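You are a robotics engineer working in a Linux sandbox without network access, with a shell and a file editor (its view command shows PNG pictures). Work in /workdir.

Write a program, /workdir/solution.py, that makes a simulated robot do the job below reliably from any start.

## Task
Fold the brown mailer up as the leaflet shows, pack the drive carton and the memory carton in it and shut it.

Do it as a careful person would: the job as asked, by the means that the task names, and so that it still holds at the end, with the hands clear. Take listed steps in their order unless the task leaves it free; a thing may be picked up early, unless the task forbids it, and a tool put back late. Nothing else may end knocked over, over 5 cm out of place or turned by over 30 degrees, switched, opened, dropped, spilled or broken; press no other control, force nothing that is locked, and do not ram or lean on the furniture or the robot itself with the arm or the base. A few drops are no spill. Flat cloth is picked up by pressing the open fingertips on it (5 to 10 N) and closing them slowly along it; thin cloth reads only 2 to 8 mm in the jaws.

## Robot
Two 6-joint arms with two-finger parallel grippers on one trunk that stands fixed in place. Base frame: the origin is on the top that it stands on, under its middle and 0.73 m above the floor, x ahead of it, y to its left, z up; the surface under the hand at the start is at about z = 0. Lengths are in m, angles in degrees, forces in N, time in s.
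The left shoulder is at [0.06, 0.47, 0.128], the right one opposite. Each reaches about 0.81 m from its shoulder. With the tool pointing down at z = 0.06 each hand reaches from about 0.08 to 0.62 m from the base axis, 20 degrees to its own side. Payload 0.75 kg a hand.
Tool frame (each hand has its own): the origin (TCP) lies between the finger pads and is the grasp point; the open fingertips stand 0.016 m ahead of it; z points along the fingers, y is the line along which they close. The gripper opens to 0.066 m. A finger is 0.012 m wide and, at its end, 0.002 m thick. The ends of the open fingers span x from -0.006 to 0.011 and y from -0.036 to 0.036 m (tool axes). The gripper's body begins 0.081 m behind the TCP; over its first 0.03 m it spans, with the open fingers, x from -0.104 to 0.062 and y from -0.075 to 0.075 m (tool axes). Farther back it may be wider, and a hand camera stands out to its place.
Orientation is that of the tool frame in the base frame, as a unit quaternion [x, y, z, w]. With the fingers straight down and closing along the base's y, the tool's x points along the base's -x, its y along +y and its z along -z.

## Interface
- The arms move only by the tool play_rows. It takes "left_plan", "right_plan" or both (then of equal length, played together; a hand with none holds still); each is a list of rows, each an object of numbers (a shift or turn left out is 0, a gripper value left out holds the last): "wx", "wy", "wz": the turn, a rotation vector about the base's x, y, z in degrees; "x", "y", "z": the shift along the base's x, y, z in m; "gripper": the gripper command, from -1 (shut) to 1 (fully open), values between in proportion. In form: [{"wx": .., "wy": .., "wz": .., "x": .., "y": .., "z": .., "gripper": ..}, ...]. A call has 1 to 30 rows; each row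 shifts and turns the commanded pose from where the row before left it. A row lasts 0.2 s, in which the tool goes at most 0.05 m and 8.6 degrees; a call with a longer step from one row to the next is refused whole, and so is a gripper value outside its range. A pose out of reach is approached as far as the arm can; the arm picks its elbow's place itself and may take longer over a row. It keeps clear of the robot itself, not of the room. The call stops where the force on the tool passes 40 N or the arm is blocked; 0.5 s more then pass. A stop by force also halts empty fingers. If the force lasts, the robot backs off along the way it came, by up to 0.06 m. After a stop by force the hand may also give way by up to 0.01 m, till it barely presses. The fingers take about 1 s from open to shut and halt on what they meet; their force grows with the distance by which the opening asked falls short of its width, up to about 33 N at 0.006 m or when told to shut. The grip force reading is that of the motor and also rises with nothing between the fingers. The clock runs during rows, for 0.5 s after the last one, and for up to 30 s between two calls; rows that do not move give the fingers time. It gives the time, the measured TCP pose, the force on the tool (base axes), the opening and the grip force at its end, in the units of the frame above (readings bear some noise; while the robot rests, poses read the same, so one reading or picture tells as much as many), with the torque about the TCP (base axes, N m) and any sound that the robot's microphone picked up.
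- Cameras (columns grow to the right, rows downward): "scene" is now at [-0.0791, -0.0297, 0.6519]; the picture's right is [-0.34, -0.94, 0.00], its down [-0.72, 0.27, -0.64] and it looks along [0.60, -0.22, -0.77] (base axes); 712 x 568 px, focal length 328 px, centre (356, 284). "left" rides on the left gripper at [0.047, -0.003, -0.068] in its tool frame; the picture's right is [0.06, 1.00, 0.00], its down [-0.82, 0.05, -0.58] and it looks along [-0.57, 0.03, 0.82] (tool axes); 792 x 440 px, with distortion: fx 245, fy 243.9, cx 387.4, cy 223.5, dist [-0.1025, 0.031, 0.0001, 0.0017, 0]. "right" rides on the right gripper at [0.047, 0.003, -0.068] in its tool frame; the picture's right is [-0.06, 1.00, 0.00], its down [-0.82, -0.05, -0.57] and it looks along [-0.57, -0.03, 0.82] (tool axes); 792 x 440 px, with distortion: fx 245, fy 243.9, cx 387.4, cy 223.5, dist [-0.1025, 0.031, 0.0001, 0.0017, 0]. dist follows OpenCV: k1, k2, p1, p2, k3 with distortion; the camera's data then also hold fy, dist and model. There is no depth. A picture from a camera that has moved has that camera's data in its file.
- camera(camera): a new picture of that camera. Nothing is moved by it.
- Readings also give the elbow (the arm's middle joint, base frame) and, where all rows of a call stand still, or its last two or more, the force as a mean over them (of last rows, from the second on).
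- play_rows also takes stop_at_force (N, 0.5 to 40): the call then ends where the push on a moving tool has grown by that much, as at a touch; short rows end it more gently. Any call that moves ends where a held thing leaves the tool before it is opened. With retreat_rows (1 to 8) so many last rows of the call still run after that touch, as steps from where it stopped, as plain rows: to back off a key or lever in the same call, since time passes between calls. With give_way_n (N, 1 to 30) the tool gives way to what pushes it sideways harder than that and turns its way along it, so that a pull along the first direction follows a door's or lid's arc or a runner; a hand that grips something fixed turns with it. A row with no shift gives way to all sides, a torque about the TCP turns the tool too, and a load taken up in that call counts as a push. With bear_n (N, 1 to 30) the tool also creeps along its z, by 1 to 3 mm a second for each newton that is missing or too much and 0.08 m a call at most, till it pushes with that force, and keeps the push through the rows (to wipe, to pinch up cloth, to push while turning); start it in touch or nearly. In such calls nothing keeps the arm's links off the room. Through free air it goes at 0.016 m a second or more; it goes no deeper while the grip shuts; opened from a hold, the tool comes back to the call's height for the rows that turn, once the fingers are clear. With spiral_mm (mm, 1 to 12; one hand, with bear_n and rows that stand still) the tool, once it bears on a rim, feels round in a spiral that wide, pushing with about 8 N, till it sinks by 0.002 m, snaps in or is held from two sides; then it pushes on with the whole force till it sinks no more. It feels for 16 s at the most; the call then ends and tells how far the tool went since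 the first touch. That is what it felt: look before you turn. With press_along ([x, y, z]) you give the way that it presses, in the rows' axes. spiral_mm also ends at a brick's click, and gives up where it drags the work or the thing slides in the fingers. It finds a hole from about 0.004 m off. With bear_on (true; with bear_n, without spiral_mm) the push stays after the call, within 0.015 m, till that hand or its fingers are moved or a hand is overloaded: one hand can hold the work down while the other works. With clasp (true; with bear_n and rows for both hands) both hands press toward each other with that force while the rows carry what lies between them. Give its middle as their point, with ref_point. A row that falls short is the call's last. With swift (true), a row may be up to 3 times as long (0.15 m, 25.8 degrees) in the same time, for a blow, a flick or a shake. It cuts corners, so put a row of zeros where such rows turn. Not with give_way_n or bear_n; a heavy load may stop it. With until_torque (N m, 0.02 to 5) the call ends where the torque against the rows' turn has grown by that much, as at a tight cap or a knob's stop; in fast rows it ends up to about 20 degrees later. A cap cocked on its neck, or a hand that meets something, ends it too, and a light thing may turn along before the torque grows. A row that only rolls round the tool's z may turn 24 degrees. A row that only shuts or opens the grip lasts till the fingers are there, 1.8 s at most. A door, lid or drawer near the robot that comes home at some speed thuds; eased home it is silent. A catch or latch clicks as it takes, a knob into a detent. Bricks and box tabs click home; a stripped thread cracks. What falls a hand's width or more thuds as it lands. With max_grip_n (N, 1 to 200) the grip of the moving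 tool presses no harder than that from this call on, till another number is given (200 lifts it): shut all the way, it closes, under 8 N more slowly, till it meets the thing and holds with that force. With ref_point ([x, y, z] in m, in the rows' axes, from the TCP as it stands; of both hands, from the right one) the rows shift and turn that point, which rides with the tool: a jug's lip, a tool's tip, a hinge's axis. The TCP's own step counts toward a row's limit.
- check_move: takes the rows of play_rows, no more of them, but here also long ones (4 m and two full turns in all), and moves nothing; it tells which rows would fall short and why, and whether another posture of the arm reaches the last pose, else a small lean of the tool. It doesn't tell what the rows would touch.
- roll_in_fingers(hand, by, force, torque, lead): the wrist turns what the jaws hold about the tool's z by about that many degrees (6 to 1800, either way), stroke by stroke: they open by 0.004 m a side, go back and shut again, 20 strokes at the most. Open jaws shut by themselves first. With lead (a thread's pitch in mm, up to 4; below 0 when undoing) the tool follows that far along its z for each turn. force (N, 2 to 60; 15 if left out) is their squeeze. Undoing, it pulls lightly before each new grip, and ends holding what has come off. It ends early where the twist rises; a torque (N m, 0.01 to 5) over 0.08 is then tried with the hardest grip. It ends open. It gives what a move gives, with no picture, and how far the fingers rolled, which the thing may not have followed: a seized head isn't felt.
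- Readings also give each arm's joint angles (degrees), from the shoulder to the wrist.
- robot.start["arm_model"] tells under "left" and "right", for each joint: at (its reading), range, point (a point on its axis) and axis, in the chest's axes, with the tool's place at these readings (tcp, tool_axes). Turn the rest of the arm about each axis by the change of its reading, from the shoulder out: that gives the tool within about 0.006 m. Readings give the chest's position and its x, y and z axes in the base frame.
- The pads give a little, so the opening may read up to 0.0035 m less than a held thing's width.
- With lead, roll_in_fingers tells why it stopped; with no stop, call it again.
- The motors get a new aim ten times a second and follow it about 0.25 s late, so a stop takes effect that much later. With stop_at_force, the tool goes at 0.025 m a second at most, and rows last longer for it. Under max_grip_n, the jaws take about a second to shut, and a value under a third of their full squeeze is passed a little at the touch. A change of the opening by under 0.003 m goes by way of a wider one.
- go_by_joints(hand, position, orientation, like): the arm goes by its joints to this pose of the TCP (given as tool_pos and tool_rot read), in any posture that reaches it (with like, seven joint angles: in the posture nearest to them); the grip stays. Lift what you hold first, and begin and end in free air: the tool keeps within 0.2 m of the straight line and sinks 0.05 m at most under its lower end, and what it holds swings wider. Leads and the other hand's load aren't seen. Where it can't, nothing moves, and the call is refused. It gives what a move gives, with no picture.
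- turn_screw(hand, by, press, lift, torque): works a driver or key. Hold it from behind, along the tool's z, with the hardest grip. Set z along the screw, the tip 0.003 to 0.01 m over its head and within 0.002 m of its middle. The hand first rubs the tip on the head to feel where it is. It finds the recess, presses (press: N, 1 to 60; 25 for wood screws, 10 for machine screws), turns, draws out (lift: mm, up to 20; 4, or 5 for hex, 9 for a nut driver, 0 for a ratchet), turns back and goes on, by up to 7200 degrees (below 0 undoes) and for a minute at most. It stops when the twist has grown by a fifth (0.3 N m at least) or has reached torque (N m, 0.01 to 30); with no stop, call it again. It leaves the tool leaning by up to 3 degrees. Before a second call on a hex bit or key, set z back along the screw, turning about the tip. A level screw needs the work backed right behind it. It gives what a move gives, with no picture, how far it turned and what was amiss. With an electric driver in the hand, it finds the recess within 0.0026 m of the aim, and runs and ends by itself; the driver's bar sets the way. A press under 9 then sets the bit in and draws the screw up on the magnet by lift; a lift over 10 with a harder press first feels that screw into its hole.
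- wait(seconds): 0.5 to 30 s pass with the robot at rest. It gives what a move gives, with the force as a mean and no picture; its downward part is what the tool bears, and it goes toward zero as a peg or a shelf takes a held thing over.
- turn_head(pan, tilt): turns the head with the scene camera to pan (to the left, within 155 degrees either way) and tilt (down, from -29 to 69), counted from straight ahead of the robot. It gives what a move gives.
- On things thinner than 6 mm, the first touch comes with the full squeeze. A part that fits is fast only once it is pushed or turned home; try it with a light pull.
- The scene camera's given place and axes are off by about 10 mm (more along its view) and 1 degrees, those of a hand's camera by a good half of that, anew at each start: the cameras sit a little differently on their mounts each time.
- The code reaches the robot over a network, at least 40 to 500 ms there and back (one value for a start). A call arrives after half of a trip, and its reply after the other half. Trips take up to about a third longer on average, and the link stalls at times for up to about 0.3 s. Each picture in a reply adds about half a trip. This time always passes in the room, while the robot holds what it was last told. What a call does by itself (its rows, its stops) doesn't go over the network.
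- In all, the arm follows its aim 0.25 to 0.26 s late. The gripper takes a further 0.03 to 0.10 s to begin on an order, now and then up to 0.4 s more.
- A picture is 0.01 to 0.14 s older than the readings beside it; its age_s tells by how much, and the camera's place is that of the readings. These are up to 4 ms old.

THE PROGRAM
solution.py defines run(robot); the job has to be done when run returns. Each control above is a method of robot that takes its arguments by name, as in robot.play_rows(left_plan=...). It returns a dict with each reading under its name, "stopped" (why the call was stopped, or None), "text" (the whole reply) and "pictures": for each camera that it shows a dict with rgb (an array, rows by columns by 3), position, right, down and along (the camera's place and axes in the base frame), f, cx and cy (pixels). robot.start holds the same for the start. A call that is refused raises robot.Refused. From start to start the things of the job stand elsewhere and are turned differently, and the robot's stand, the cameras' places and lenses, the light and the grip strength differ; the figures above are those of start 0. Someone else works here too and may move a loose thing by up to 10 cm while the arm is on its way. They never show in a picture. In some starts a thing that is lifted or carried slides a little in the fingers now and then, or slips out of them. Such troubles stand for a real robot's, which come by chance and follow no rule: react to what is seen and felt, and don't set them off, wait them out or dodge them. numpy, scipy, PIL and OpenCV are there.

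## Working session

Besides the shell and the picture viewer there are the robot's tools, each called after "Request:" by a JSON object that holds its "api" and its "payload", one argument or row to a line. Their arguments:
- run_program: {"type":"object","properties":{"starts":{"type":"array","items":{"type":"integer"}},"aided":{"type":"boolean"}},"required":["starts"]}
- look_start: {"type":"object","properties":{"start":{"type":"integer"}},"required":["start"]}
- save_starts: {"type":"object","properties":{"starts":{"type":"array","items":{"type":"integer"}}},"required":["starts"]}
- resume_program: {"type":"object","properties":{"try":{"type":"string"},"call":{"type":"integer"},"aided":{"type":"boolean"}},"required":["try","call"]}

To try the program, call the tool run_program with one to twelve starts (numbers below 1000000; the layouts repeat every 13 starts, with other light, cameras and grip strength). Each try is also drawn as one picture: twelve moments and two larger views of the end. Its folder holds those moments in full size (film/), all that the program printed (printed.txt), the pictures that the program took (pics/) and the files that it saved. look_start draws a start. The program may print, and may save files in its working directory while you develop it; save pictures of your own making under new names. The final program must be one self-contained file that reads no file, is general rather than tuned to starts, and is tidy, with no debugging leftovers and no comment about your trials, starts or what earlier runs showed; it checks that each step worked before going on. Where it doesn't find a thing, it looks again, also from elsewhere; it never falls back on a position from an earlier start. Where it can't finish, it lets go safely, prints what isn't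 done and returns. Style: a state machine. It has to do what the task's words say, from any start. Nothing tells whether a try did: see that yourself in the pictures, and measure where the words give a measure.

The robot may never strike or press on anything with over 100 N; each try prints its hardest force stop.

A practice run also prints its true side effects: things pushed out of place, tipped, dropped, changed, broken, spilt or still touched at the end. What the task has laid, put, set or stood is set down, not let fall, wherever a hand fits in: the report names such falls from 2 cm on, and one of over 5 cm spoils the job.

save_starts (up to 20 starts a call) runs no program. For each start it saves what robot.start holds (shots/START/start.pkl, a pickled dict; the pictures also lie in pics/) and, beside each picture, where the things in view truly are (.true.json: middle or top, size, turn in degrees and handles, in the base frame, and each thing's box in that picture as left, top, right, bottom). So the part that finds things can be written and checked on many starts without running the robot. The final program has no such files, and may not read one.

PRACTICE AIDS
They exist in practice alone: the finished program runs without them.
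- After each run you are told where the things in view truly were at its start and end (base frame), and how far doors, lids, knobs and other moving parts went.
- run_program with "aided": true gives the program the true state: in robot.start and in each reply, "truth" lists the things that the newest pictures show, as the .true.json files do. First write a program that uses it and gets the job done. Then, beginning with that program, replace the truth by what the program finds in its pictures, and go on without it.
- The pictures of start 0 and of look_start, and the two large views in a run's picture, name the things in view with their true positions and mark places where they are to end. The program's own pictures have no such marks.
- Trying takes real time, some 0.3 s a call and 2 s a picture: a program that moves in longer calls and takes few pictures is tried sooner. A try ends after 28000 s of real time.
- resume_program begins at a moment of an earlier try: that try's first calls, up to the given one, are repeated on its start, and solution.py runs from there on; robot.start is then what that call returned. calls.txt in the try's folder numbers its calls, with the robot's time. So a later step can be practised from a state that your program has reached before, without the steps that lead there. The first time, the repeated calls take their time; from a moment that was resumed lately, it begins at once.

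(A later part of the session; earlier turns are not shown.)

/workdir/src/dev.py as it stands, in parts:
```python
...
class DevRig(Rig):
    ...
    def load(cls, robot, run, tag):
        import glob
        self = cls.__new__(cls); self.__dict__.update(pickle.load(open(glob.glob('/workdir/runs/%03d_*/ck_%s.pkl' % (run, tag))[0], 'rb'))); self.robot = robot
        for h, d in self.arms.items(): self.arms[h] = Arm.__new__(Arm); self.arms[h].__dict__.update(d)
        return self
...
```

```bash
cd /workdir; cat src/core.py src/blank.py src/dev.py
```

```text
"""Folds a flat mailer into a box, packs two cartons in it and shuts it, with two arms."""
import re

import cv2
import numpy as np
from scipy.ndimage import map_coordinates
from scipy.optimize import least_squares
from scipy.spatial.transform import Rotation

HANDS = ("left", "right")
X, Y, Z = np.eye(3)


class Failed(Exception):
    """A step did not do what it should."""


# ---------------------------------------------------------------- poses (4 x 4 matrices)

def spin(vector):
    """Rotation matrix of a rotation vector in radians."""
    return cv2.Rodrigues(np.asarray(vector, float))[0]


def spin_of(matrix):
    return Rotation.from_matrix(matrix).as_rotvec()


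def pose(position=(0, 0, 0), rotation=np.eye(3)):
    result = np.eye(4)
    result[:3, :3], result[:3, 3] = rotation, position
    return result


def turn(axis, degrees, point=(0, 0, 0)):
    """Turn about an axis through a point."""
    rotation = spin(np.radians(degrees) * np.asarray(axis, float))
    return pose(point - rotation @ point, rotation)


def apply(frame, points):
    return np.asarray(points, float) @ frame[:3, :3].T + frame[:3, 3]


def yaw_of(frame):
    return np.degrees(np.arctan2(frame[1, 0], frame[0, 0]))


def on_table(x, y, yaw):
    return pose((x, y, 0)) @ turn(Z, yaw)


def cos_sin(degrees):
    return np.cos(np.radians(degrees)), np.sin(np.radians(degrees))


def pointing(heading, dip, roll=0):
    """Hand turned to a heading and dipped below level; without roll its jaws close level."""
    level = np.array([[0, 0, 1], [0, 1, 0], [-1, 0, 0]])
    return (turn(Z, heading) @ turn(Y, dip) @ turn(X, roll))[:3, :3] @ level


def between(a, b, share, point):
    """Pose on the way from a to b, along which the given tool point runs straight."""
    rotation = spin(share * spin_of(b[:3, :3] @ a[:3, :3].T)) @ a[:3, :3]
    return pose(apply(a, point) * (1 - share) + apply(b, point) * share - rotation @ point, rotation)


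# ---------------------------------------------------------------- arms

TIP = np.array([0.003, 0, 0.016])
OPEN = 0.066


def jaws(opening):
    """The gripper command for an opening."""
    return float(np.clip(2 * opening / OPEN - 1, -1, 1))


class Arm:
    """Kinematics of one arm, with the errors of its readings and the lag of its soft joints."""
    JOINTS = [0, 1, 3, 4, 5, 6]
    FRICTION = np.radians([0.15, 0.8, 0.65, 0.25, 0.3, 0.15])

    def __init__(self, hand, start):
        model, self.hand = start["arm_model"][hand], hand
        chest = pose(start["chest position"], np.transpose(start["chest axes"]))
        axes = np.array(model["axis"], float)[self.JOINTS] @ chest[:3, :3].T
        self.axes = axes / np.linalg.norm(axes, axis=1)[:, None]
        self.points = apply(chest, np.array(model["point"])[self.JOINTS])
        self.zero = np.radians(model["at"])[self.JOINTS]
        self.range = np.radians(model["range"])[self.JOINTS]
        self.rest = chest @ pose(model["tcp"], Rotation.from_matrix(np.transpose(model["tool_axes"])).as_matrix())
        self.offset = np.zeros(6)       # true joint angles less the read ones
        self.lag = np.zeros(6)          # read joint angles less the commanded ones, friction aside
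        self.sense = np.zeros(6)        # the way each joint last turned
        self.read(start)
        self.command = self.reading
        self.aim = self.joints

    def chain(self, joints):
        """Tool pose and Jacobian."""
        frame, axes, points = np.eye(4), [], []
        for axis, point, angle in zip(self.axes, self.points, joints - self.zero):
            axes.append(frame[:3, :3] @ axis)
            points.append(apply(frame, point))
            frame = frame @ turn(axis, np.degrees(angle), point)
        frame = frame @ self.rest
        return frame, np.c_[np.cross(axes, frame[:3, 3] - points), axes].T

    def solve(self, goal, joints):
        """Joint angles near the given ones that bring the tool to the goal."""
        for _ in range(30):
            frame, jacobian = self.chain(joints)
            error = np.r_[goal[:3, 3] - frame[:3, 3], spin_of(goal[:3, :3] @ frame[:3, :3].T)]
            if np.abs(error).max() < 2e-5:
                break
            step = np.linalg.solve(jacobian.T @ jacobian + 1e-5 * np.eye(6), jacobian.T @ error)
            joints = np.clip(joints + step / max(1, np.abs(step).max() / 0.4), *self.range.T)
        return joints

    def read(self, reply):
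        hand = self.hand
        self.reading = pose(reply[hand + "_tool_pos"], Rotation.from_quat(reply[hand + "_tool_rot"]).as_matrix())
        self.read_joints = self.solve(self.reading, np.radians(reply[hand + "_joint angles"])[self.JOINTS])
        self.opening = reply[hand + "_opening"]
        self.force = np.array(reply[hand + "_wrist_force"])

    @property
    def joints(self):
        return self.read_joints + self.offset

    @property
    def tool(self):
        return self.chain(self.joints)[0]

    @property
    def goal(self):
        return self.chain(self.aim)[0]

    def learn_lag(self):
        """Take the present shortfall of a free hand as the lag to be made up for."""
        commanded = self.solve(self.command, self.read_joints)
        self.lag = self.read_joints - commanded + self.FRICTION * self.sense
        self.aim = self.joints

    def row_to(self, goal, haste):
        """The next row of a plan: it leads the goal by the lag and the friction."""
        joints = self.solve(goal, self.aim)
        self.sense = np.clip(self.sense + np.clip((joints - self.aim) / np.radians(0.12), -haste, haste), -1, 1)
        self.aim = joints
        command = self.chain(joints - self.offset - self.lag + self.FRICTION * self.sense)[0]
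        shift = command[:3, 3] - self.command[:3, 3]
        twist = np.degrees(spin_of(command[:3, :3] @ self.command[:3, :3].T))
        shift /= max(1, np.linalg.norm(shift) / 0.049)
        twist /= max(1, np.linalg.norm(twist) / 8.5)
        self.command = pose(self.command[:3, 3] + shift, spin(np.radians(twist)) @ self.command[:3, :3])
        return dict(zip(("x", "y", "z", "wx", "wy", "wz"), map(float, np.r_[shift, twist])))


class Rig:
    """Both arms, moved in true coordinates."""

    def __init__(self, robot):
        self.robot = robot
        self.arms = {hand: Arm(hand, robot.start) for hand in HANDS}
        self.reply = robot.start

    def call(self, name, **arguments):
        reply = getattr(self.robot, name)(**arguments)
        if "left_tool_pos" in reply:
            self.reply = reply
            for arm in self.arms.values():
                arm.read(reply)
        return reply

    def plan(self, paths, speed, grip, hold):
        """Rows that lead the hands through their poses in step, and the pose that each row is bound for."""
        last = {hand: self.arms[hand].goal for hand in paths}
        plans, bound = {hand: [] for hand in {*paths, *grip}}, []
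        opening = {hand: self.arms[hand].opening for hand in grip}
        for index in range(max(map(len, paths.values()), default=0)):
            goals = {hand: path[min(index, len(path) - 1)] for hand, path in paths.items()}
            shift = max(np.linalg.norm(apply(goals[hand], TIP) - apply(last[hand], TIP)) for hand in paths)
            twist = max(np.linalg.norm(spin_of(goals[hand][:3, :3] @ last[hand][:3, :3].T)) for hand in paths)
            count = int(max(shift / (0.2 * speed), np.degrees(twist) / min(6.5, 2 + 40 * speed))) + 1
            for step in range(1, count + 1):
                bound.append(index)
                for hand in paths:
                    goal = between(last[hand], goals[hand], step / count, TIP)
                    plans[hand].append(self.arms[hand].row_to(goal, haste=40 * speed))
                    if isinstance(grip.get(hand), list):
                        opening[hand] += (grip[hand][index] - opening[hand]) / (count + 1 - step)
                        plans[hand][-1]["gripper"] = jaws(opening[hand])
            last = goals
        bound += [bound[-1] if bound else 0] * max(hold, not bound)
        for hand, plan in plans.items():
            plan += [{"x": 0.0} for _ in range(len(bound) - len(plan))]
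            if hand in grip and not isinstance(grip[hand], list):
                plan[0]["gripper"] = jaws(grip[hand])
        return plans, bound

    def move(self, paths, speed=0.15, grip=None, free=True, hold=0, again=2, **options):
        """Lead the hands through their lists of poses, going on after a stop so many times.

        Returns why it was stopped for good, or None."""
        grip = grip or {}
        paths = {hand: list(path) if isinstance(path, list) else [path] for hand, path in paths.items()}
        for hand in paths:
            if free is True or hand in (free or ()):
                self.arms[hand].learn_lag()
        plans, bound = self.plan(paths, speed, grip, hold)
        for first in range(0, len(bound), 30):
            rows = {hand + "_plan": plan[first:first + 30] for hand, plan in plans.items()}
            reply = self.call("play_rows", **rows, **options)
            stopped = reply["stopped"] or ("out of reach" if "out of reach" in reply["text"] else None)
            if not stopped:
                continue
            for hand in plans:
                arm = self.arms[hand]
                arm.command, arm.aim = arm.reading, arm.joints
            row = re.search(r"row (\d+)", stopped)
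            if not again or not row:
                return stopped
            index = bound[min(first + int(row[1]), len(bound)) - 1]
            paths = {hand: path[min(index, len(path) - 1):] for hand, path in paths.items()}
            grip = {hand: value[index:] if isinstance(value, list) else value for hand, value in grip.items()}
            return self.move(paths, 0.7 * speed, grip, False, hold, again - 1, **options)
        return None

    def miss(self, hand, goal):
        return np.linalg.norm(apply(goal, TIP) - apply(self.arms[hand].tool, TIP))

    def place(self, paths, tolerance=0.0015, **options):
        """Move free hands, then correct them until they stand where they should."""
        stopped = self.move(paths, **options)
        goals = {hand: path[-1] if isinstance(path, list) else path for hand, path in paths.items()}
        for _ in range(4):
            off = {hand: goal for hand, goal in goals.items() if self.miss(hand, goal) > tolerance}
            if stopped or not off:
                break
            stopped = self.move(off)
        return stopped


# ---------------------------------------------------------------- the mailer
# Box frame: origin under the middle of the floor, x toward the front wall, y to the left; mm.
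# A side is +1 (left) or -1 (right).

def rectangle(x0, x1, y0, y1):
    return [(x0, y0), (x1, y0), (x1, y1), (x0, y1)]


def panels():
    """Each panel of the flat blank: the panel it hangs on, its crease's axis and place, its outline."""
    table = {
        "floor": (None, X, (0, 0), rectangle(-59, 59, -98, 98)),
        "front": ("floor", -Y, (59, 0), rectangle(59, 122, -95, 95)),
        "back": ("floor", Y, (-59, 0), rectangle(-122, -59, -95, 95)),
        "lid": ("back", Y, (-122, 0), rectangle(-236.3, -122, -86.8, 86.8)),
        "flap": ("lid", Y, (-236.3, 0), rectangle(-294, -236.3, -82, 82)),
    }
    ear = [(62, 95), (120, 95), (120, 124), (105, 149), (62, 149)]
    wing = [(-124, 86.8), (-124, 92), (-132, 111), (-147, 127), (-168, 141), (-212, 141), (-230, 88)]
    for side in (1, -1):
        for name, parent, crease, outline in (
                ("front ear", "front", 95, ear),
                ("back ear", "back", 95, [(-x, y) for x, y in ear]),
                ("wing", "lid", 86.8, wing),
                ("outer", "floor", 98, rectangle(-59, 59, 98, 161)),
                ("top", ("outer", side), 161, rectangle(-57, 57, 161, 168)),
                ("inner", ("top", side), 168, [(-56, 168), (56, 168), (54, 230), (-54, 230)])):
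            table[name, side] = (parent, side * X, (0, side * crease), [(x, side * y) for x, y in outline])
    return table


PANELS = panels()


def folded(name, angles):
    """Carries a panel from the flat blank to where the creases' angles put it (in m)."""
    parent, axis, crease, _ = PANELS[name]
    own = turn(axis, angles.get(name, 0), np.array([*crease, 1.5]) / 1000)
    return own if parent is None else folded(parent, angles) @ own


# ---------------------------------------------------------------- DEV ONLY
import pickle, os, sys
np.set_printoptions(precision=1, suppress=True, linewidth=200)
LOG = open('log.txt', 'w')
def log(*a): print(*a, file=LOG, flush=True)
SHORT = {'front wall':'F','back wall':'B','lid':'Lid','tuck flap':'Flap'}
def short(n):
    n = n[13:]
    if n in SHORT: return SHORT[n]
    w = n.split(); s = {'left': 'r', 'right': 'l'}.get(w[0])
    return (s + '.' + {'inner wall':'in','wall top':'top','outer wall':'S','front ear':'fe','back ear':'be'}.get(' '.join(w[1:]), ' '.join(w[1:]))) if s else n
class DevRig(Rig):
    n = 0; truth = []; box = np.eye(4)
    def call(self, name, **a):
        r = Rig.call(self, name, **a); self.n += 1
        if r.get('truth'): self.truth = r['truth']
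        s = [l for l in r['text'].split('\n') if 'sound' in l or 'hear' in l or 'commanded' in l or 'reach' in l]
        if r['stopped'] or s: log(self.n, '!!', r['stopped'] or '', s if not r['stopped'] else [l for l in s if r['stopped'][:20] not in l])
        return r
    def st(self, tag, hands=HANDS):
        inv = np.linalg.inv(self.box); out = []
        for h in hands:
            a = self.arms[h]; p = apply(inv @ a.tool, TIP) * 1e3; g = apply(inv @ a.goal, TIP) * 1e3
            out += [h[0].upper(), p, 'e', p - g, 'F', (a.force @ self.box[:3, :3]).round().astype(int), 'o%.1f' % (a.opening * 1e3)]
        log(self.n, tag, *out)
    def q(self, h): log('   q', h, np.degrees(self.arms[h].joints).round())
    def see(self, *cams):
        for c in cams or ['scene']:
            r = self.call('camera', camera=c)
        log(self.n, 'see', ' '.join('%s=%.0f' % (short(t['name']), t['now']) for t in self.truth if abs(t.get('now', 0)) > 1.4), *['box %d %d %d y%d t%d' % (*np.round(np.array(t['centre']) * 1e3), t['yaw'] - 90, t['tilt']) for t in self.truth if t['name'] == 'brown mailer'])
        self.save(self.n, True)
        return r['pictures'][c]
    def true_box(self):
        d = {t['name']: t for t in self.truth}; m = d['brown mailer']; self.box = on_table(*m['centre'][:2], m['yaw'] - 90)
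        if all('brown mailer %s outer wall' % s in d for s in ('left', 'right')):
            a, b = (np.array(d['brown mailer %s outer wall' % s]['pivot']) for s in ('left', 'right')); self.box = on_table(*m['centre'][:2], np.degrees(np.arctan2(*(b - a)[1::-1])) - 90)
        return self.box
    def save(self, tag, quiet=False):
        pickle.dump({**{k: v for k, v in self.__dict__.items() if k not in ('robot', 'reply')}, 'arms': {h: a.__dict__ for h, a in self.arms.items()}}, open('ck_%s.pkl' % tag, 'wb'))
        if not quiet: log(self.n, 'CHECKPOINT', tag)
    @classmethod
    def load(cls, robot, run, tag):
        import glob
        self = cls.__new__(cls); self.__dict__.update(pickle.load(open(glob.glob('/workdir/runs/%03d_*/ck_%s.pkl' % (run, tag))[0], 'rb'))); self.robot = robot
        for h, d in self.arms.items(): self.arms[h] = Arm.__new__(Arm); self.arms[h].__dict__.update(d)
        return self
def cal8(rig):
    for h, o in (('left', [-0.3,0.8,-0.9,-1.1,2.5,-0.3]), ('right', [-0.2,0.4,-0.5,-0.4,1.0,-2.5])):
        rig.arms[h].offset = np.radians(o); rig.arms[h].aim = rig.arms[h].joints
def at(frame, position, rotation, point=TIP):
    return frame @ pose(np.asarray(position, float) / 1e3 - rotation @ point, rotation)
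def finger(side, opening=OPEN): return TIP + [0, side * (opening / 2 + 0.001), 0]
def Fw(a, s=1): return turn(-s * Y, a, np.array([s * 59, 0, 1.5]))
def Ear(a, e, s=1, side=-1): return Fw(a, s) @ turn(side * X, e, np.array([0, side * 95, 1.5]))
def Sw(a, side=-1): return turn(side * X, a, np.array([0, side * 98, 1.5]))
def Roll(a, r, side=-1): return Sw(a, side) @ turn(side * X, r / 2, np.array([0, side * 161, 1.5])) @ turn(side * X, r / 2, np.array([0, side * 168, 1.5]))

def drag_to(g, x, y, yaw):
    g.see(); B = g.true_box()
    def both(B, z): return {'left': at(B, (0, 75, z), pointing(-80 - yaw_of(B) * .7, 66)), 'right': at(B, (0, -75, z), pointing(80 - yaw_of(B) * .7, 66))}
    for i in range(6):
        d = np.array([x - B[0, 3], y - B[1, 3], yaw - yaw_of(B)])
        if np.all(np.abs(d) < [.008, .008, 3]): break
        G = on_table(*(np.array([B[0, 3], B[1, 3], yaw_of(B)]) + 1.25 * d))
        g.place(both(B, 25), tolerance=.004, grip={'left': 0, 'right': 0}); g.move(both(B, -2), speed=.04); g.move(both(G, -2), speed=.05, free=False); g.move(both(G, 25), speed=.05, free=False); g.see(); B = g.true_box()
    return B

def sync(g, *hands):
    for h in hands: a = g.arms[h]; a.command, a.aim = a.reading, a.joints
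def rows(v, n): return [dict(zip('xyz', map(float, v)))] * n
DRY = 'dry' in os.getcwd()
MIR = np.diag([1., -1, 1, 1])
def mir(T, side): return T if side < 0 else MIR @ T @ MIR
I4 = np.eye(4)
```

```bash
cd /workdir; cat src/stage.py; cat dev/x.sh dev/lg.sh dev/m.py dev/dry.py
```

```text
def drag_to(g, x, y, yaw):
    g.see(); B = g.true_box()
    def both(B, z): return {'left': at(B, (0, 84, z), pointing(-80 - yaw_of(B) * .7, 62)), 'right': at(B, (0, -84, z), pointing(80 - yaw_of(B) * .7, 62))}
    for i in range(4):
        d = np.array([x - B[0, 3], y - B[1, 3], yaw - yaw_of(B)])
        if np.all(np.abs(d) < [.015, .015, 7]): break
        G = on_table(*(np.array([B[0, 3], B[1, 3], yaw_of(B)]) + 1.3 * d))
        g.place(both(B, 25), tolerance=.004, grip={'left': 0, 'right': 0}); g.move(both(B, -2), speed=.04); g.move(both(G, -2), speed=.05, free=False); g.move(both(G, 25), speed=.05, free=False); g.see()
        if DRY: g.box = on_table(x, y, yaw)
        B = g.true_box()
    return B

V = lambda d: pointing(180, d, -90)
def ang(g, name): return [t['now'] for t in g.truth if t['name'].endswith(name)][0] if not DRY else 40
def front_up(g, pre=24, dip=66):
    B = g.true_box(); RH = pointing(90, 55, 90); lo = finger(1); RL = pointing(-149, dip, -90); n = np.array([*cos_sin(31), 0]); E = np.array([112., 137, 0]); EAR = ('front ear', 1); arm = g.arms['left']
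    g.move({'right': at(B, (-40, -60, 60), RH), 'left': at(B, (90, 170, 80), pointing(-120, 75, -45))}, grip={'left': .066, 'right': 0})
    g.move({'right': at(B, (-35, 40, 30), RH), 'left': at(B, E + 12 * n + 50 * Z, RL, lo)})
    for attempt in range(3):
        radial = (apply(B, E / 1e3) - arm.points[0]) * [1, 1, 0] @ B[:3, :3]; radial /= np.linalg.norm(radial); push = -pre * (n - .6 * (n @ radial) * radial)
        g.place({'right': at(B, (-33, 50, 20), RH), 'left': at(B, E + 10 * n + 12 * Z, RL, lo)}, tolerance=.003)
        g.move({'right': at(B, (-33, 45, -15), RH), 'left': at(B, E + 10 * n - 8 * Z, RL, lo)}, speed=.04); g.st('land')
        g.move({'left': at(B, E + push - 5 * Z, RL, lo)}, speed=.04, free=False); g.st('edge')
        g.move({'left': [at(B, apply(folded(EAR, {EAR: a, 'front': a / 4}), E / 1e3) * 1e3 + push, RL, lo) for a in (15, 30, 42)]}, speed=.03, free=False); g.st('rod', ['left']); g.see()
        g.move({'left': at(B, E + 20 * n + 35 * Z, RL, lo), 'right': at(B, (-33, 45, 20), RH)}, speed=.06, free=False); g.see(); B = g.true_box()
        if ang(g, 'right front ear') > 15: break
    held = at(I4, (88, 105, 1.5), pointing(-120, 0, -90))
    P = lambda f: B @ folded(EAR, {EAR: min(80, 58 + f * .4), 'front': f}) @ held
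    R = folded(EAR, {EAR: 58})[:3, :3] @ held[:3, :3]
    g.place({'left': [at(B, (112, 165, 30), R, lo), at(B, (105, 160, 6), R, lo)], 'right': at(B, (0, -15, 20), RH)}, tolerance=.003); g.st('before')
    g.move({'right': at(B, (0, -20, -15), RH)}, speed=.05)
    g.move({'left': [at(B, (98, 135, 5), R, lo), at(B, (87, 102, 8), R, lo)]}, speed=.05); g.st('under'); g.see('left', 'scene')
    g.move({'left': P(0)}, speed=.025, grip={'left': 0}, free=False, hold=4); g.st('ear'); g.see('left', 'scene')
    for f in (30, 60, 85):
        g.move({'left': [P(f - 15), P(f)]}, speed=.06, free=False); g.st('lift%d' % f); g.see()
    g.call('wait', seconds=3)
    g.move({'left': P(55)}, speed=.06, free=False); g.move({'left': P(55)}, grip={'left': .03}, free=False, hold=2)
    g.move({'left': P(55) @ pose((0, 0, -.07))}, speed=.08, free=False)
    g.move({'right': at(B, (0, -25, 40), RH)}, speed=.06, free=False); g.move({'right': at(B, (-40, -150, 120), pointing(40, 70)), 'left': at(B, (80, 100, 120), V(90))}); g.see()

def grab_front(g, y=40):
    B = g.true_box()
    g.place({'left': [at(B, (88, y, 80), V(90)), at(B, (88, y, 45), V(90))]}, grip={'left': .066}); g.move({'left': at(B, (88, y, 3), V(90))}, speed=.06)
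    g.move({'left': at(B, (57, y, 3), V(90))}, speed=.025, grip={'left': 0}, free=False, hold=4); g.st('pinch'); g.see(); B = g.true_box()
    return np.linalg.inv(B) @ g.arms['left'].tool

def back_up(g):
    held = grab_front(g); G = on_table(.335, .065, -3)
    g.move({'left': G @ held}, speed=.06, free=False, hold=2)
    if DRY: g.box = G
    g.see(); B = g.true_box(); g.st('moved')
    H = pointing(30, 50, 30)
    g.place({'right': [at(B, (-114, -130, 90), H), at(B, (-114, -80, 20), H)]}, grip={'right': 0}); g.move({'right': at(B, (-112, -82, -12), H)}, speed=.04); g.st('hold'); g.see()
    _, y, h = apply(np.linalg.inv(B) @ g.arms['left'].tool, TIP) * 1e3
    def J(b, push=0, lean=None):
        F = turn(-Y, b, (-.059, 0, .0015)); p = apply(F, np.array([59 - push, y, 1.5]) / 1e3) * 1e3; d = lean or max(90, b)
        return at(B, p + h * np.array([cos_sin(d)[0], 0, cos_sin(d)[1]]), V(d))
    for b0, b1, push, lean in ((0, 50, 0, 90), (50, 100, 6, 95), (100, 115, 12, 105), (115, 125, 12, 112)):
        g.move({'left': [J(b, push, lean) for b in np.linspace(b0, b1, 4)[1:]]}, speed=.08, free=False); g.st('J%d' % b1); g.see()
    g.move({'right': [at(B, (-118, -84, 10), H), at(B, (-170, -140, 20), H), at(B, (-150, -230, 90), H)]}, speed=.08, free=False); g.st('right off'); g.see()
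    for b in (135, 145):
        g.move({'left': J(b, 14, b - 15)}, speed=.05, free=False); g.st('J%d' % b, ['left']); g.see()
    g.call('wait', seconds=20); g.see()
    for b0, b1, push in ((145, 90, 6), (90, 45, 4), (45, 0, 0)):
        g.move({'left': [J(b, push) for b in np.linspace(b0, b1, 4)[1:]]}, speed=.08, free=False); g.st('J%d' % b1, ['left']); g.see()

HAND = {1: 'left', -1: 'right'}
def S(g, side, p, R, point=TIP, frame=None):
    T = at(I4, p, R, point)
    return (g.box if frame is None else frame) @ (T if side > 0 else MIR @ T @ MIR)

def ears(g, side, F=90, Bk=73, start=-25, which='fb'):
    h = HAND[side]
    for name, wall, a, sx in (('front ear', 'front', F, 1), ('back ear', 'back', Bk, -1)):
        if name[0] not in which: continue
        def tip(e, r=38): return apply(folded((name, 1), {wall: a, (name, 1): e}), np.array([sx * 96, 95 + r, -3]) / 1e3) * 1e3
        R = lambda e: pointing(-90, 45, -90) if sx > 0 else pointing(-112 - np.clip(e, 0, 140) * .05, 50, -90)
        e0 = start
        g.place({h: [S(g, side, tip(e0, 75) + [0, 0, 15], R(0)), S(g, side, tip(e0), R(0))]}, tolerance=.004, grip={h: 0})
        g.move({h: [S(g, side, tip(e), R(e)) for e in (0, 30, 60, 90, 115, 140)]}, speed=.08); g.place({h: S(g, side, tip(140), R(140))}, tolerance=.004); g.st(name); g.see()
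        g.move({h: [S(g, side, tip(100), R(100)), S(g, side, (sx * 25, 170, 50), R(0))]}, speed=.1, free=False); g.see()

def raise_side(g, side):
    h, o = HAND[side], HAND[-side]; R = pointing(-90, 47, -90); B = g.box; upright = g.arms[o].goal; held = lean_front(g, -side, -20)
    tilt = B @ turn(side * X, 6, (0, -side * .098, 0)) @ np.linalg.inv(B)
    g.move({o: pose((0, 0, .004)) @ tilt @ upright, h: S(g, side, (20, 255, 50), R)}, speed=.1, free=[h]); g.place({h: S(g, side, (20, 250, 12), R)}, tolerance=.003); g.st('tilted'); g.see()
    g.move({h: S(g, side, (20, 220, 12), R)}, speed=.06)
    g.move({o: held, h: S(g, side, (20, 205, 27), R)}, speed=.06, free=False); g.st('under'); g.see()
    for p in ((20, 183, 32), (20, 153, 44), (10, 126, 58), (0, 96, 60)):
        g.move({h: S(g, side, p, R)}, speed=.06, free=False); g.st('up', [h]); g.see()
    g.move({o: upright}, speed=.06, free=False); g.see()

def roll_side(g, side):
    h = HAND[side]; steps = []
    for d, dip, op in ((0, 50, 66), (45, 70, 66), (90, 90, 66), (120, 90, 52), (150, 90, 32), (170, 90, 18), (180, 90, 0)):
        c, s = cos_sin(d); r = 46
        p = (4, 98 - 3.5 * (1 - c) - r * s + 1.5 * c, 64.5 + r * c + 3.5 * s) if d < 180 else (4, 94.5, 18)
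        T = S(g, side, p, pointing(-90, dip, -90), finger(-1, op / 1e3) if op else TIP)
        if d == 0: g.move({h: [S(g, side, (0, 105, 95), pointing(-90, 45, -90)), T]}, speed=.05, grip={h: [0, .066]}, free=False)
        else: g.move({h: [T]}, speed=.04, grip={h: [op / 1e3]}, free=False, hold=2)
        g.st('roll%d' % d); g.see()

def let_go(g, side):
    h = HAND[side]; T = g.arms[h].goal; B = g.box; d = B[:3, 0]
    g.move({h: T}, grip={h: .066}, free=False, hold=3)
    g.move({h: [pose(.018 * d + [0, 0, .006]) @ T, pose(.024 * d + [0, 0, .03]) @ T]}, speed=.05, free=False); g.move({h: pose(.024 * d + [0, 0, .09]) @ T}, speed=.1, free=False)

def lean_front(g, side, a):
    h = HAND[side]; B = g.box
    return B @ turn(-Y, a, (.059, 0, .0015)) @ np.linalg.inv(B) @ g.arms[h].goal

def hold_front(g, side, y=48):
    h = HAND[side]; R = pointing(180, 90, 90)
    g.place({h: [S(g, side, (84, y, 100), R), S(g, side, (84, y, 60), R)]}, grip={h: .066}, tolerance=.003); g.move({h: S(g, side, (84, y, 1), R)}, speed=.06)
    g.move({h: S(g, side, (57, y, 1), R)}, speed=.025, grip={h: 0}, free=False, hold=4); g.st('pinch'); g.see(); g.true_box()

def nudge_back(g, side, to=96):
    h = HAND[side]; H = pointing(-90, 62, -90)
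    def P(a, y=122): return S(g, side, apply(folded(('wing', 1), {'back': a}), np.array([-190, y, -3]) / 1e3) * 1e3, H)
    g.move({h: [P(90, 190), P(55, 180)]})
    g.place({h: P(55)}, tolerance=.005)
    g.move({h: [P(75), P(to)]}, speed=.08, hold=2); g.st('nudge', [h]); g.see()
    g.move({h: [P(75, 135), P(75, 190), P(110, 200)]}, speed=.12, free=False); g.see()

def A(g, side, p, head, dip, roll, op=66, f=1): return S(g, side, p, pointing(-head, dip, roll), finger(f, op / 1e3))
def stroke(g, side, table, tag, speed=.06, other=None, see=True, **k):
    h = HAND[side]; paths = {h: [A(g, side, *r) for r in table]}
    if other is not None: paths[HAND[-side]] = other
    r = g.move(paths, speed=speed, grip={h: [(r[4] if len(r) > 4 else 66) / 1e3 for r in table]}, free=False, **k)
    a = g.arms[h]; log(g.n, tag, 'A', apply(np.linalg.inv(g.box) @ a.tool, finger(side, a.opening)) * 1e3, 'B', apply(np.linalg.inv(g.box) @ a.tool, finger(-side, a.opening)) * 1e3, 'F', (a.force @ g.box[:3, :3]).round(), *([np.degrees(a.joints).round()] if DRY else []))
    if see: g.see()
    return r

def raise2(g, side):
    h, o = HAND[side], HAND[-side]; B = g.box; upright = g.arms[o].goal; held = lean_front(g, -side, -20)
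    tilt = B @ turn(side * X, 6, (0, -side * .098, 0)) @ np.linalg.inv(B)
    g.move({o: pose((0, 0, .004)) @ tilt @ upright, h: A(g, side, (30, 255, 50), 100, 52, 0)}, speed=.1, free=[h], grip={h: .066}); g.place({h: A(g, side, (30, 250, 12), 100, 52, 0)}, tolerance=.003); g.see()
    stroke(g, side, [((30, 220, 12), 100, 52, 0)], 'in', see=False)
    stroke(g, side, [((30, 205, 27), 100, 50, 0)], 'under', other=held)
    stroke(g, side, [((30, 183, 32), 100, 48, 0), ((30, 153, 44), 100, 45, 0)], 'up')
    stroke(g, side, [((10, 126, 56), 105, 42, 0), ((-42, 112, 52), 105, 35, 0)], 'up')
    stroke(g, side, [((-42, 92, 50), 80, 35, 0)], 'behind', other=upright)
    stroke(g, side, [((-38, 86, 50), 75, 35, 0)], 'press')
    stroke(g, side, [((12, 86, 50), 75, 35, 0)], 'nudge')
    stroke(g, side, [((8, 86, 50), 105, 35, 0), ((25, 86, 55), 115, 30, 0)], 'clear')

def roll2(g, side, x=16):
    stroke(g, side, [((22, 97, 58), 112, 24, -45), ((x, 97, 58), 105, 22, -90), ((x, 97, 58), 105, 22, -90, 30)], 'r0', hold=2)
    stroke(g, side, [((x, 96, 57), 100, 50, -90, 34)], 'r1')
    stroke(g, side, [((x, 96, 54), 95, 72, -90, 38)], 'r2')
    stroke(g, side, [((x, 97, 38), 90, 85, -90, 38)], 'r3', speed=.04)
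    stroke(g, side, [((x, 98, 18), 90, 90, -90, 28)], 'r4', speed=.04)
    stroke(g, side, [((x, 100, 10), 90, 94, -90, 13)], 'r7', speed=.01, hold=3)
    stroke(g, side, [((x, 100, 10), 90, 94, -90, 0)], 'r8', speed=.02, hold=5)
#!/bin/bash
cat /workdir/src/core.py /workdir/src/blank.py /workdir/src/dev.py /workdir/src/stage.py - > /workdir/solution.py; python3 -m py_compile /workdir/solution.py
#!/bin/bash
d=$(ls -d /workdir/runs/* | tail -1); cat $d/log.txt | grep -E "${1:-.}" | sed "s/  */ /g; s/(the readings are from after the stop); the commanded pose is now the measured one//"; grep -A12 Traceback $d/printed.txt
#!/usr/bin/env python3
"""montage: m.py run cols scale names...  (name may end in :x0,y0,x1,y1)"""
import sys,glob
from PIL import Image,ImageDraw
run=sorted(glob.glob('/workdir/runs/*'))[-1] if sys.argv[1]=='-' else glob.glob('/workdir/runs/%03d_*'%int(sys.argv[1]))[0]
cols=int(sys.argv[2]); sc=float(sys.argv[3]); ims=[]
allf=sorted(glob.glob(run+'/pics/*.png'))
for a in sys.argv[4:]:
    n,_,box=a.partition(':')
    if n[0] in 'slr' :
        cam={'s':'scene','l':'left','r':'right'}[n[0]]; fs=[f for f in allf if f.endswith(cam+'.png') and '/000_' not in f]
        if len(n)>1:
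            if '~' in n: i,j=n[1:].split('~'); fs=fs[int(i) if i else None:int(j) if j else None]
            else: fs=[fs[int(n[1:])]]
    else: fs=glob.glob(run+'/pics/%03d_*.png'%int(n))
    for f in fs:
        im=Image.open(f).convert('RGB')
        if box: im=im.crop(tuple(map(int,box.split(','))))
        im=im.resize((int(im.width*sc),int(im.height*sc)),Image.LANCZOS); ImageDraw.Draw(im).text((3,3),f.split('/')[-1][:-4],fill=(255,255,0)); ims.append(im)
w=max(i.width for i in ims); h=max(i.height for i in ims)
W=Image.new('RGB',(w*min(cols,len(ims)),h*((len(ims)+cols-1)//cols)))
for j,im in enumerate(ims): W.paste(im,(w*(j%cols),h*(j//cols)))
W.save('/workdir/pics/a.png'); print(W.size)
#!/usr/bin/env python3
"""dry run of solution.py on a perfect robot: reach, wrist singularity, hand clearance"""
import sys,os,pickle,glob,numpy as np
from scipy.spatial.transform import Rotation as Rot
os.makedirs('/tmp/dry',exist_ok=True); os.chdir('/tmp/dry'); sys.path.insert(0,'/workdir')
import solution as S
def hull(op):
    h=op/2
    parts=[]
    for s in (-1,1):
        parts.append(np.array([(x,s*y,z) for z,xs,ys in ((.016,(-.003,.009),(h,h+.002)),(-.06,(-.028,.028),(h,h+.034))) for x in xs for y in ys]))
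    box=lambda xs,ys,zs: np.array([(x,y,z) for x in xs for y in ys for z in zs])
    parts+=[box((-.02,.02),(-.075,.075),(-.072,-.108)),box((-.125,-.07),(-.023,.023),(-.08,-.135)),box((.03,.062),(-.012,.012),(-.06,-.09)),box((-.035,.035),(-.035,.035),(-.108,-.26))]
    return parts
def cloud(op):
    u=np.linspace(0,1,5); W=np.array([[a*b*c for a in (1-i,i) for b in (1-j,j) for c in (1-k,k)] for i in u for j in u for k in u])
    return np.concatenate([W@p for p in hull(op)])
from scipy.spatial import cKDTree
class Dry:
    Refused=RuntimeError
    def __init__(s): s.start=pickle.load(open('/workdir/shots/8/start.pkl','rb')); s.rig=None
    def __getattr__(s,n): return lambda **a: dict(text='',stopped=None,pictures={a.get('camera'):None})
def call(self,name,**a):
    self.n+=1
    if name=='play_rows':
        rows={h:a.get(h+'_plan') for h in S.HANDS}; n=max(len(r or []) for r in rows.values()); pitch={}; res={}; gap=1; low={}
        for h in S.HANDS:
            arm=self.arms[h]
            if not hasattr(arm,'sim'): arm.sim=arm.reading.copy()
        for i in range(n):
            C={}
            for h in S.HANDS:
                arm=self.arms[h]
                if rows[h]:
                    r=rows[h][i]; g=lambda *k: np.array([r.get(x,0.) for x in k])
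                    arm.sim=S.pose(arm.sim[:3,3]+g('x','y','z'),S.spin(np.radians(g('wx','wy','wz')))@arm.sim[:3,:3])
                    if 'gripper' in r: arm.opening=(r['gripper']+1)/2*.066
                    arm.read_joints=arm.solve(arm.sim,arm.read_joints); arm.reading=arm.chain(arm.read_joints)[0]
                    pitch[h]=min(pitch.get(h,999),abs(np.degrees(arm.read_joints[4])))
                C[h]=S.apply(arm.tool,cloud(arm.opening)); low[h]=min(low.get(h,1),C[h][250:,2].min())
            gap=min(gap,cKDTree(C['left']).query(C['right'])[0].min())
        w=[]
        for h in pitch:
            arm=self.arms[h]; q=np.degrees(arm.read_joints); m=np.minimum(q-np.degrees(arm.range[:,0]),np.degrees(arm.range[:,1])-q)
            if pitch[h]<14: w.append('%s pitch %.0f'%(h,pitch[h]))
            if m.min()<5 or q[2]>165: w.append('%s limit %s'%(h,q.round()))
            if low[h]<.012: w.append('%s body low %.0f'%(h,low[h]*1e3))
        if gap<.02: w.append('gap %.0f'%(gap*1e3))
        if w: S.log(self.n,'WARN',*w)
    return dict(text='',stopped=None,pictures={a.get('camera'):None})
S.DevRig.call=call; S.Arm.FRICTION=S.Arm.FRICTION*0
S.DevRig.true_box=lambda self:self.box
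S.DevRig.see=lambda self,*a:None
S.DevRig.save=lambda self,*a:None
_l=S.DevRig.load.__func__
def load(cls,*a):
    g=_l(cls,*a)
    for arm in g.arms.values(): arm.command=arm.reading; arm.lag=arm.lag*0; arm.aim=arm.joints
    return g
S.DevRig.load=classmethod(load)
S_=S; _st=S.DevRig.st
def st(self,tag,hands=S.HANDS):
    S.log(self.n,tag,*[x for h in hands for x in (h[0],np.degrees(self.arms[h].joints).round().astype(int))])
S.DevRig.st=st; S.DevRig.q=lambda *a:None
S.run(Dry()); print(open('log.txt').read() if len(sys.argv)>1 else ''.join(l for l in open('log.txt') if 'WARN' in l) or 'ok')
```

```bash
cd /workdir; ls runs | tail -12; ls runs/048_start8 runs/048_start8/pics | head -60; cat runs/048_start8/log.txt | sed "s/  */ /g" | head -50; ls pics; tail -30 solution.py
```

```text
037_start8
038_start8
039_start8
040_start8
041_start8
042_start8
043_start8
044_start8
045_start8
046_start8
047_start8
048_start8
runs/048_start8:
calls.txt
ck_139.pkl
ck_141.pkl
ck_143.pkl
ck_145.pkl
ck_149.pkl
ck_152.pkl
ck_154.pkl
film
film.png
log.txt
pics
printed.txt
solution.py

runs/048_start8/pics:
175_scene.json
175_scene.png
177_scene.json
177_scene.png
179_scene.json
179_scene.png
181_scene.json
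181_scene.png
183_scene.json
183_scene.png
187_scene.json
187_scene.png
190_scene.json
190_scene.png
192_scene.json
192_scene.png
138 r0 A [ 18.5 -98.4 60.9] B [ 15.3 -85.8 90.2] F [ 2. -1. 8.]
139 see r.top=6 r.in=34 F=90 r.S=90 r.be=90 l.fe=46 B=82 box 296 92 4 y12 t1
140 r1 A [ 21.4 -99.2 55.9] B [ 16.8 -71.7 78. ] F [-2. -8. -4.]
141 see r.top=20 r.in=60 F=89 r.S=90 r.be=90 l.fe=46 B=81 box 296 92 2 y12 t1
142 r2 A [ 21.4 -98.8 57.8] B [ 17.9 -59.9 69.2] F [-15. -21. -1.]
143 see r.top=22 r.in=75 F=89 r.S=90 r.be=90 l.fe=46 B=81 box 296 92 2 y12 t1
144 r3 A [ 22.8 -99. 46.2] B [ 22.4 -58.2 49.2] F [-16. -25. 0.]
145 see r.in=108 r.top=19 r.S=90 F=89 r.be=90 l.fe=46 B=81 box 296 93 2 y12 t1
146 !! stopped in row 3 (right hand): the held thing left the tool; the commanded pose is now the measured one []
147 !! stopped in row 3 (right hand): the held thing left the tool; the commanded pose is now the measured one []
148 r4 A [ 20.2 -94.1 25.8] B [ 20.3 -65.3 26.3] F [ -7. -14. 3.]
149 see r.in=129 r.S=90 r.top=26 F=89 r.be=90 l.fe=46 B=81 box 297 98 2 y11 t0
150 !! stopped in row 10 (right hand): the held thing left the tool; the commanded pose is now the measured one []
151 r7 A [ 15.1 -94.1 16.9] B [ 15.1 -80.9 16.3] F [-1. -1. 3.]
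152 see r.S=90 r.in=122 r.top=55 F=89 r.be=90 l.fe=46 B=82 box 298 99 2 y11 t0
153 r8 A [ 14.6 -94.3 15.1] B [ 14.5 -84.1 14.7] F [18. 23. 3.]
154 see r.S=90 r.in=121 r.top=58 F=89 r.be=90 l.fe=46 B=82 box 298 98 2 y12 t0
a.png
ov0.png
ov1.png
    if other is not None: paths[HAND[-side]] = other
    r = g.move(paths, speed=speed, grip={h: [(r[4] if len(r) > 4 else 66) / 1e3 for r in table]}, free=False, **k)
    a = g.arms[h]; log(g.n, tag, 'A', apply(np.linalg.inv(g.box) @ a.tool, finger(side, a.opening)) * 1e3, 'B', apply(np.linalg.inv(g.box) @ a.tool, finger(-side, a.opening)) * 1e3, 'F', (a.force @ g.box[:3, :3]).round(), *([np.degrees(a.joints).round()] if DRY else []))
    if see: g.see()
    return r

def raise2(g, side):
    h, o = HAND[side], HAND[-side]; B = g.box; upright = g.arms[o].goal; held = lean_front(g, -side, -20)
    tilt = B @ turn(side * X, 6, (0, -side * .098, 0)) @ np.linalg.inv(B)
    g.move({o: pose((0, 0, .004)) @ tilt @ upright, h: A(g, side, (30, 255, 50), 100, 52, 0)}, speed=.1, free=[h], grip={h: .066}); g.place({h: A(g, side, (30, 250, 12), 100, 52, 0)}, tolerance=.003); g.see()
    stroke(g, side, [((30, 220, 12), 100, 52, 0)], 'in', see=False)
    stroke(g, side, [((30, 205, 27), 100, 50, 0)], 'under', other=held)
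    stroke(g, side, [((30, 183, 32), 100, 48, 0), ((30, 153, 44), 100, 45, 0)], 'up')
    stroke(g, side, [((10, 126, 56), 105, 42, 0), ((-42, 112, 52), 105, 35, 0)], 'up')
    stroke(g, side, [((-42, 92, 50), 80, 35, 0)], 'behind', other=upright)
    stroke(g, side, [((-38, 86, 50), 75, 35, 0)], 'press')
    stroke(g, side, [((12, 86, 50), 75, 35, 0)], 'nudge')
    stroke(g, side, [((8, 86, 50), 105, 35, 0), ((25, 86, 55), 115, 30, 0)], 'clear')

def roll2(g, side, x=16):
    stroke(g, side, [((22, 97, 58), 112, 24, -45), ((x, 97, 58), 105, 22, -90), ((x, 97, 58), 105, 22, -90, 30)], 'r0', hold=2)
    stroke(g, side, [((x, 96, 57), 100, 50, -90, 34)], 'r1')
    stroke(g, side, [((x, 96, 54), 95, 72, -90, 38)], 'r2')
    stroke(g, side, [((x, 97, 38), 90, 85, -90, 38)], 'r3', speed=.04)
    stroke(g, side, [((x, 98, 18), 90, 90, -90, 28)], 'r4', speed=.04)
    stroke(g, side, [((x, 100, 10), 90, 94, -90, 13)], 'r7', speed=.01, hold=3)
    stroke(g, side, [((x, 100, 10), 90, 94, -90, 0)], 'r8', speed=.02, hold=5)
def run(robot):
    g=DevRig.load(robot,43,137); B=g.true_box(); side=-1
    roll2(g,-1)
```

View /workdir/start0/pics/000_scene.png

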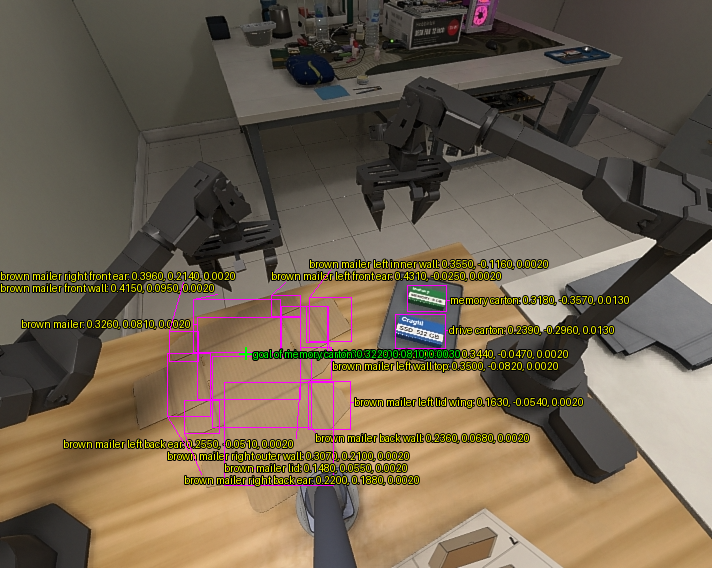

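```bash
cd /workdir; python3 dev/m.py 48 4 1.6 s:240,240,520,440; python3 - <<'E'
import json,glob
f=sorted(glob.glob('/workdir/shots/8/pics/*true.json'))
print(f)
d=json.load(open([x for x in f if 'scene' in x][0]))
for t in (d if isinstance(d,list) else d.get('things',d)): print(t)
E
```

```text
(1792, 640)
['/workdir/shots/8/pics/000_left.true.json', '/workdir/shots/8/pics/000_right.true.json', '/workdir/shots/8/pics/000_scene.true.json']
{'name': 'brown mailer', 'centre': [0.331, 0.002, 0.002], 'size': [0.196, 0.118, 0.003], 'yaw': 82.0, 'tilt': 0, 'foot_top_z': [0.0, 0.003], 'box': [244, 252, 335, 311]}
{'name': 'drive carton', 'centre': [0.315, -0.391, 0.013], 'size': [0.104, 0.054, 0.018], 'yaw': 81.0, 'tilt': 0, 'foot_top_z': [0.004, 0.022], 'box': [425, 224, 475, 251]}
{'name': 'brown mailer inside', 'top': [0.327, 0.003, 0.003], 'size': [0.152, 0.091], 'yaw': 82.0}
{'name': 'memory carton', 'centre': [0.216, -0.375, 0.013], 'size': [0.088, 0.046, 0.017], 'yaw': 81.0, 'tilt': 0, 'foot_top_z': [0.004, 0.021], 'box': [440, 259, 486, 285]}
{'name': 'order tray', 'centre': [0.266, -0.383, 0.006], 'size': [0.17, 0.24, 0.012], 'yaw': 81.0, 'tilt': 0, 'foot_top_z': [0.0, 0.012], 'box': [408, 213, 509, 306]}
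{'name': 'brown mailer right inner wall', 'centre': [0.357, 0.2, 0.002], 'handles': [[0.36, 0.223, 0.002]], 'moves': 'turns', 'axis': [0.99, -0.13, 0.0], 'pivot': [0.353, 0.169, 0.002], 'now': 0.0, 'shut_open': [90.0, 0.0], 'box': [182, 272, 214, 319]}
{'name': 'brown mailer left inner wall', 'centre': [0.304, -0.195, 0.002], 'handles': [[0.301, -0.218, 0.002]], 'moves': 'turns', 'axis': [-0.99, 0.13, 0.0], 'pivot': [0.308, -0.164, 0.002], 'now': 0.0, 'shut_open': [90.0, 0.0], 'box': [356, 245, 392, 289]}
{'name': 'brown mailer left wall top', 'centre': [0.309, -0.161, 0.002], 'moves': 'turns', 'axis': [-0.99, 0.13, 0.0], 'pivot': [0.309, -0.158, 0.002], 'now': 0.0, 'shut_open': [90.0, 0.0], 'box': [354, 249, 366, 289]}
{'name': 'brown mailer right wall top', 'centre': [0.353, 0.166, 0.002], 'moves': 'turns', 'axis': [0.99, -0.13, 0.0], 'pivot': [0.352, 0.162, 0.002], 'now': 0.0, 'shut_open': [90.0, 0.0], 'box': [212, 271, 216, 316]}
{'name': 'brown mailer left outer wall', 'centre': [0.313, -0.127, 0.002], 'moves': 'turns', 'axis': [-0.99, 0.13, 0.0], 'pivot': [0.318, -0.095, 0.002], 'now': -0.0, 'shut_open': [90.0, 0.0], 'box': [327, 248, 364, 295]}
{'name': 'brown mailer right outer wall', 'centre': [0.348, 0.131, 0.002], 'moves': 'turns', 'axis': [0.99, -0.13, 0.0], 'pivot': [0.344, 0.1, 0.002], 'now': -0.0, 'shut_open': [90.0, 0.0], 'box': [215, 266, 245, 317]}
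{'name': 'brown mailer left front ear', 'centre': [0.403, -0.13, 0.002], 'handles': [[0.396, -0.15, 0.002]], 'moves': 'turns', 'axis': [-0.99, 0.13, 0.0], 'pivot': [0.409, -0.104, 0.002], 'now': -0.0, 'shut_open': [90.0, 0.0], 'box': [323, 232, 348, 252]}
{'name': 'brown mailer right front ear', 'centre': [0.435, 0.11, 0.002], 'handles': [[0.434, 0.131, 0.002]], 'moves': 'turns', 'axis': [0.99, -0.13, 0.0], 'pivot': [0.434, 0.084, 0.002], 'now': -0.0, 'shut_open': [90.0, 0.0], 'box': [222, 245, 246, 268]}
{'name': 'brown mailer right back ear', 'centre': [0.259, 0.134, 0.002], 'handles': [[0.265, 0.154, 0.002]], 'moves': 'turns', 'axis': [0.99, -0.13, 0.0], 'pivot': [0.253, 0.108, 0.002], 'now': 0.0, 'shut_open': [90.0, 0.0], 'box': [220, 312, 247, 339]}
{'name': 'brown mailer left back ear', 'centre': [0.226, -0.106, 0.002], 'handles': [[0.227, -0.127, 0.002]], 'moves': 'turns', 'axis': [-0.99, 0.13, 0.0], 'pivot': [0.228, -0.08, 0.002], 'now': 0.0, 'shut_open': [90.0, 0.0], 'box': [334, 292, 362, 320]}
```

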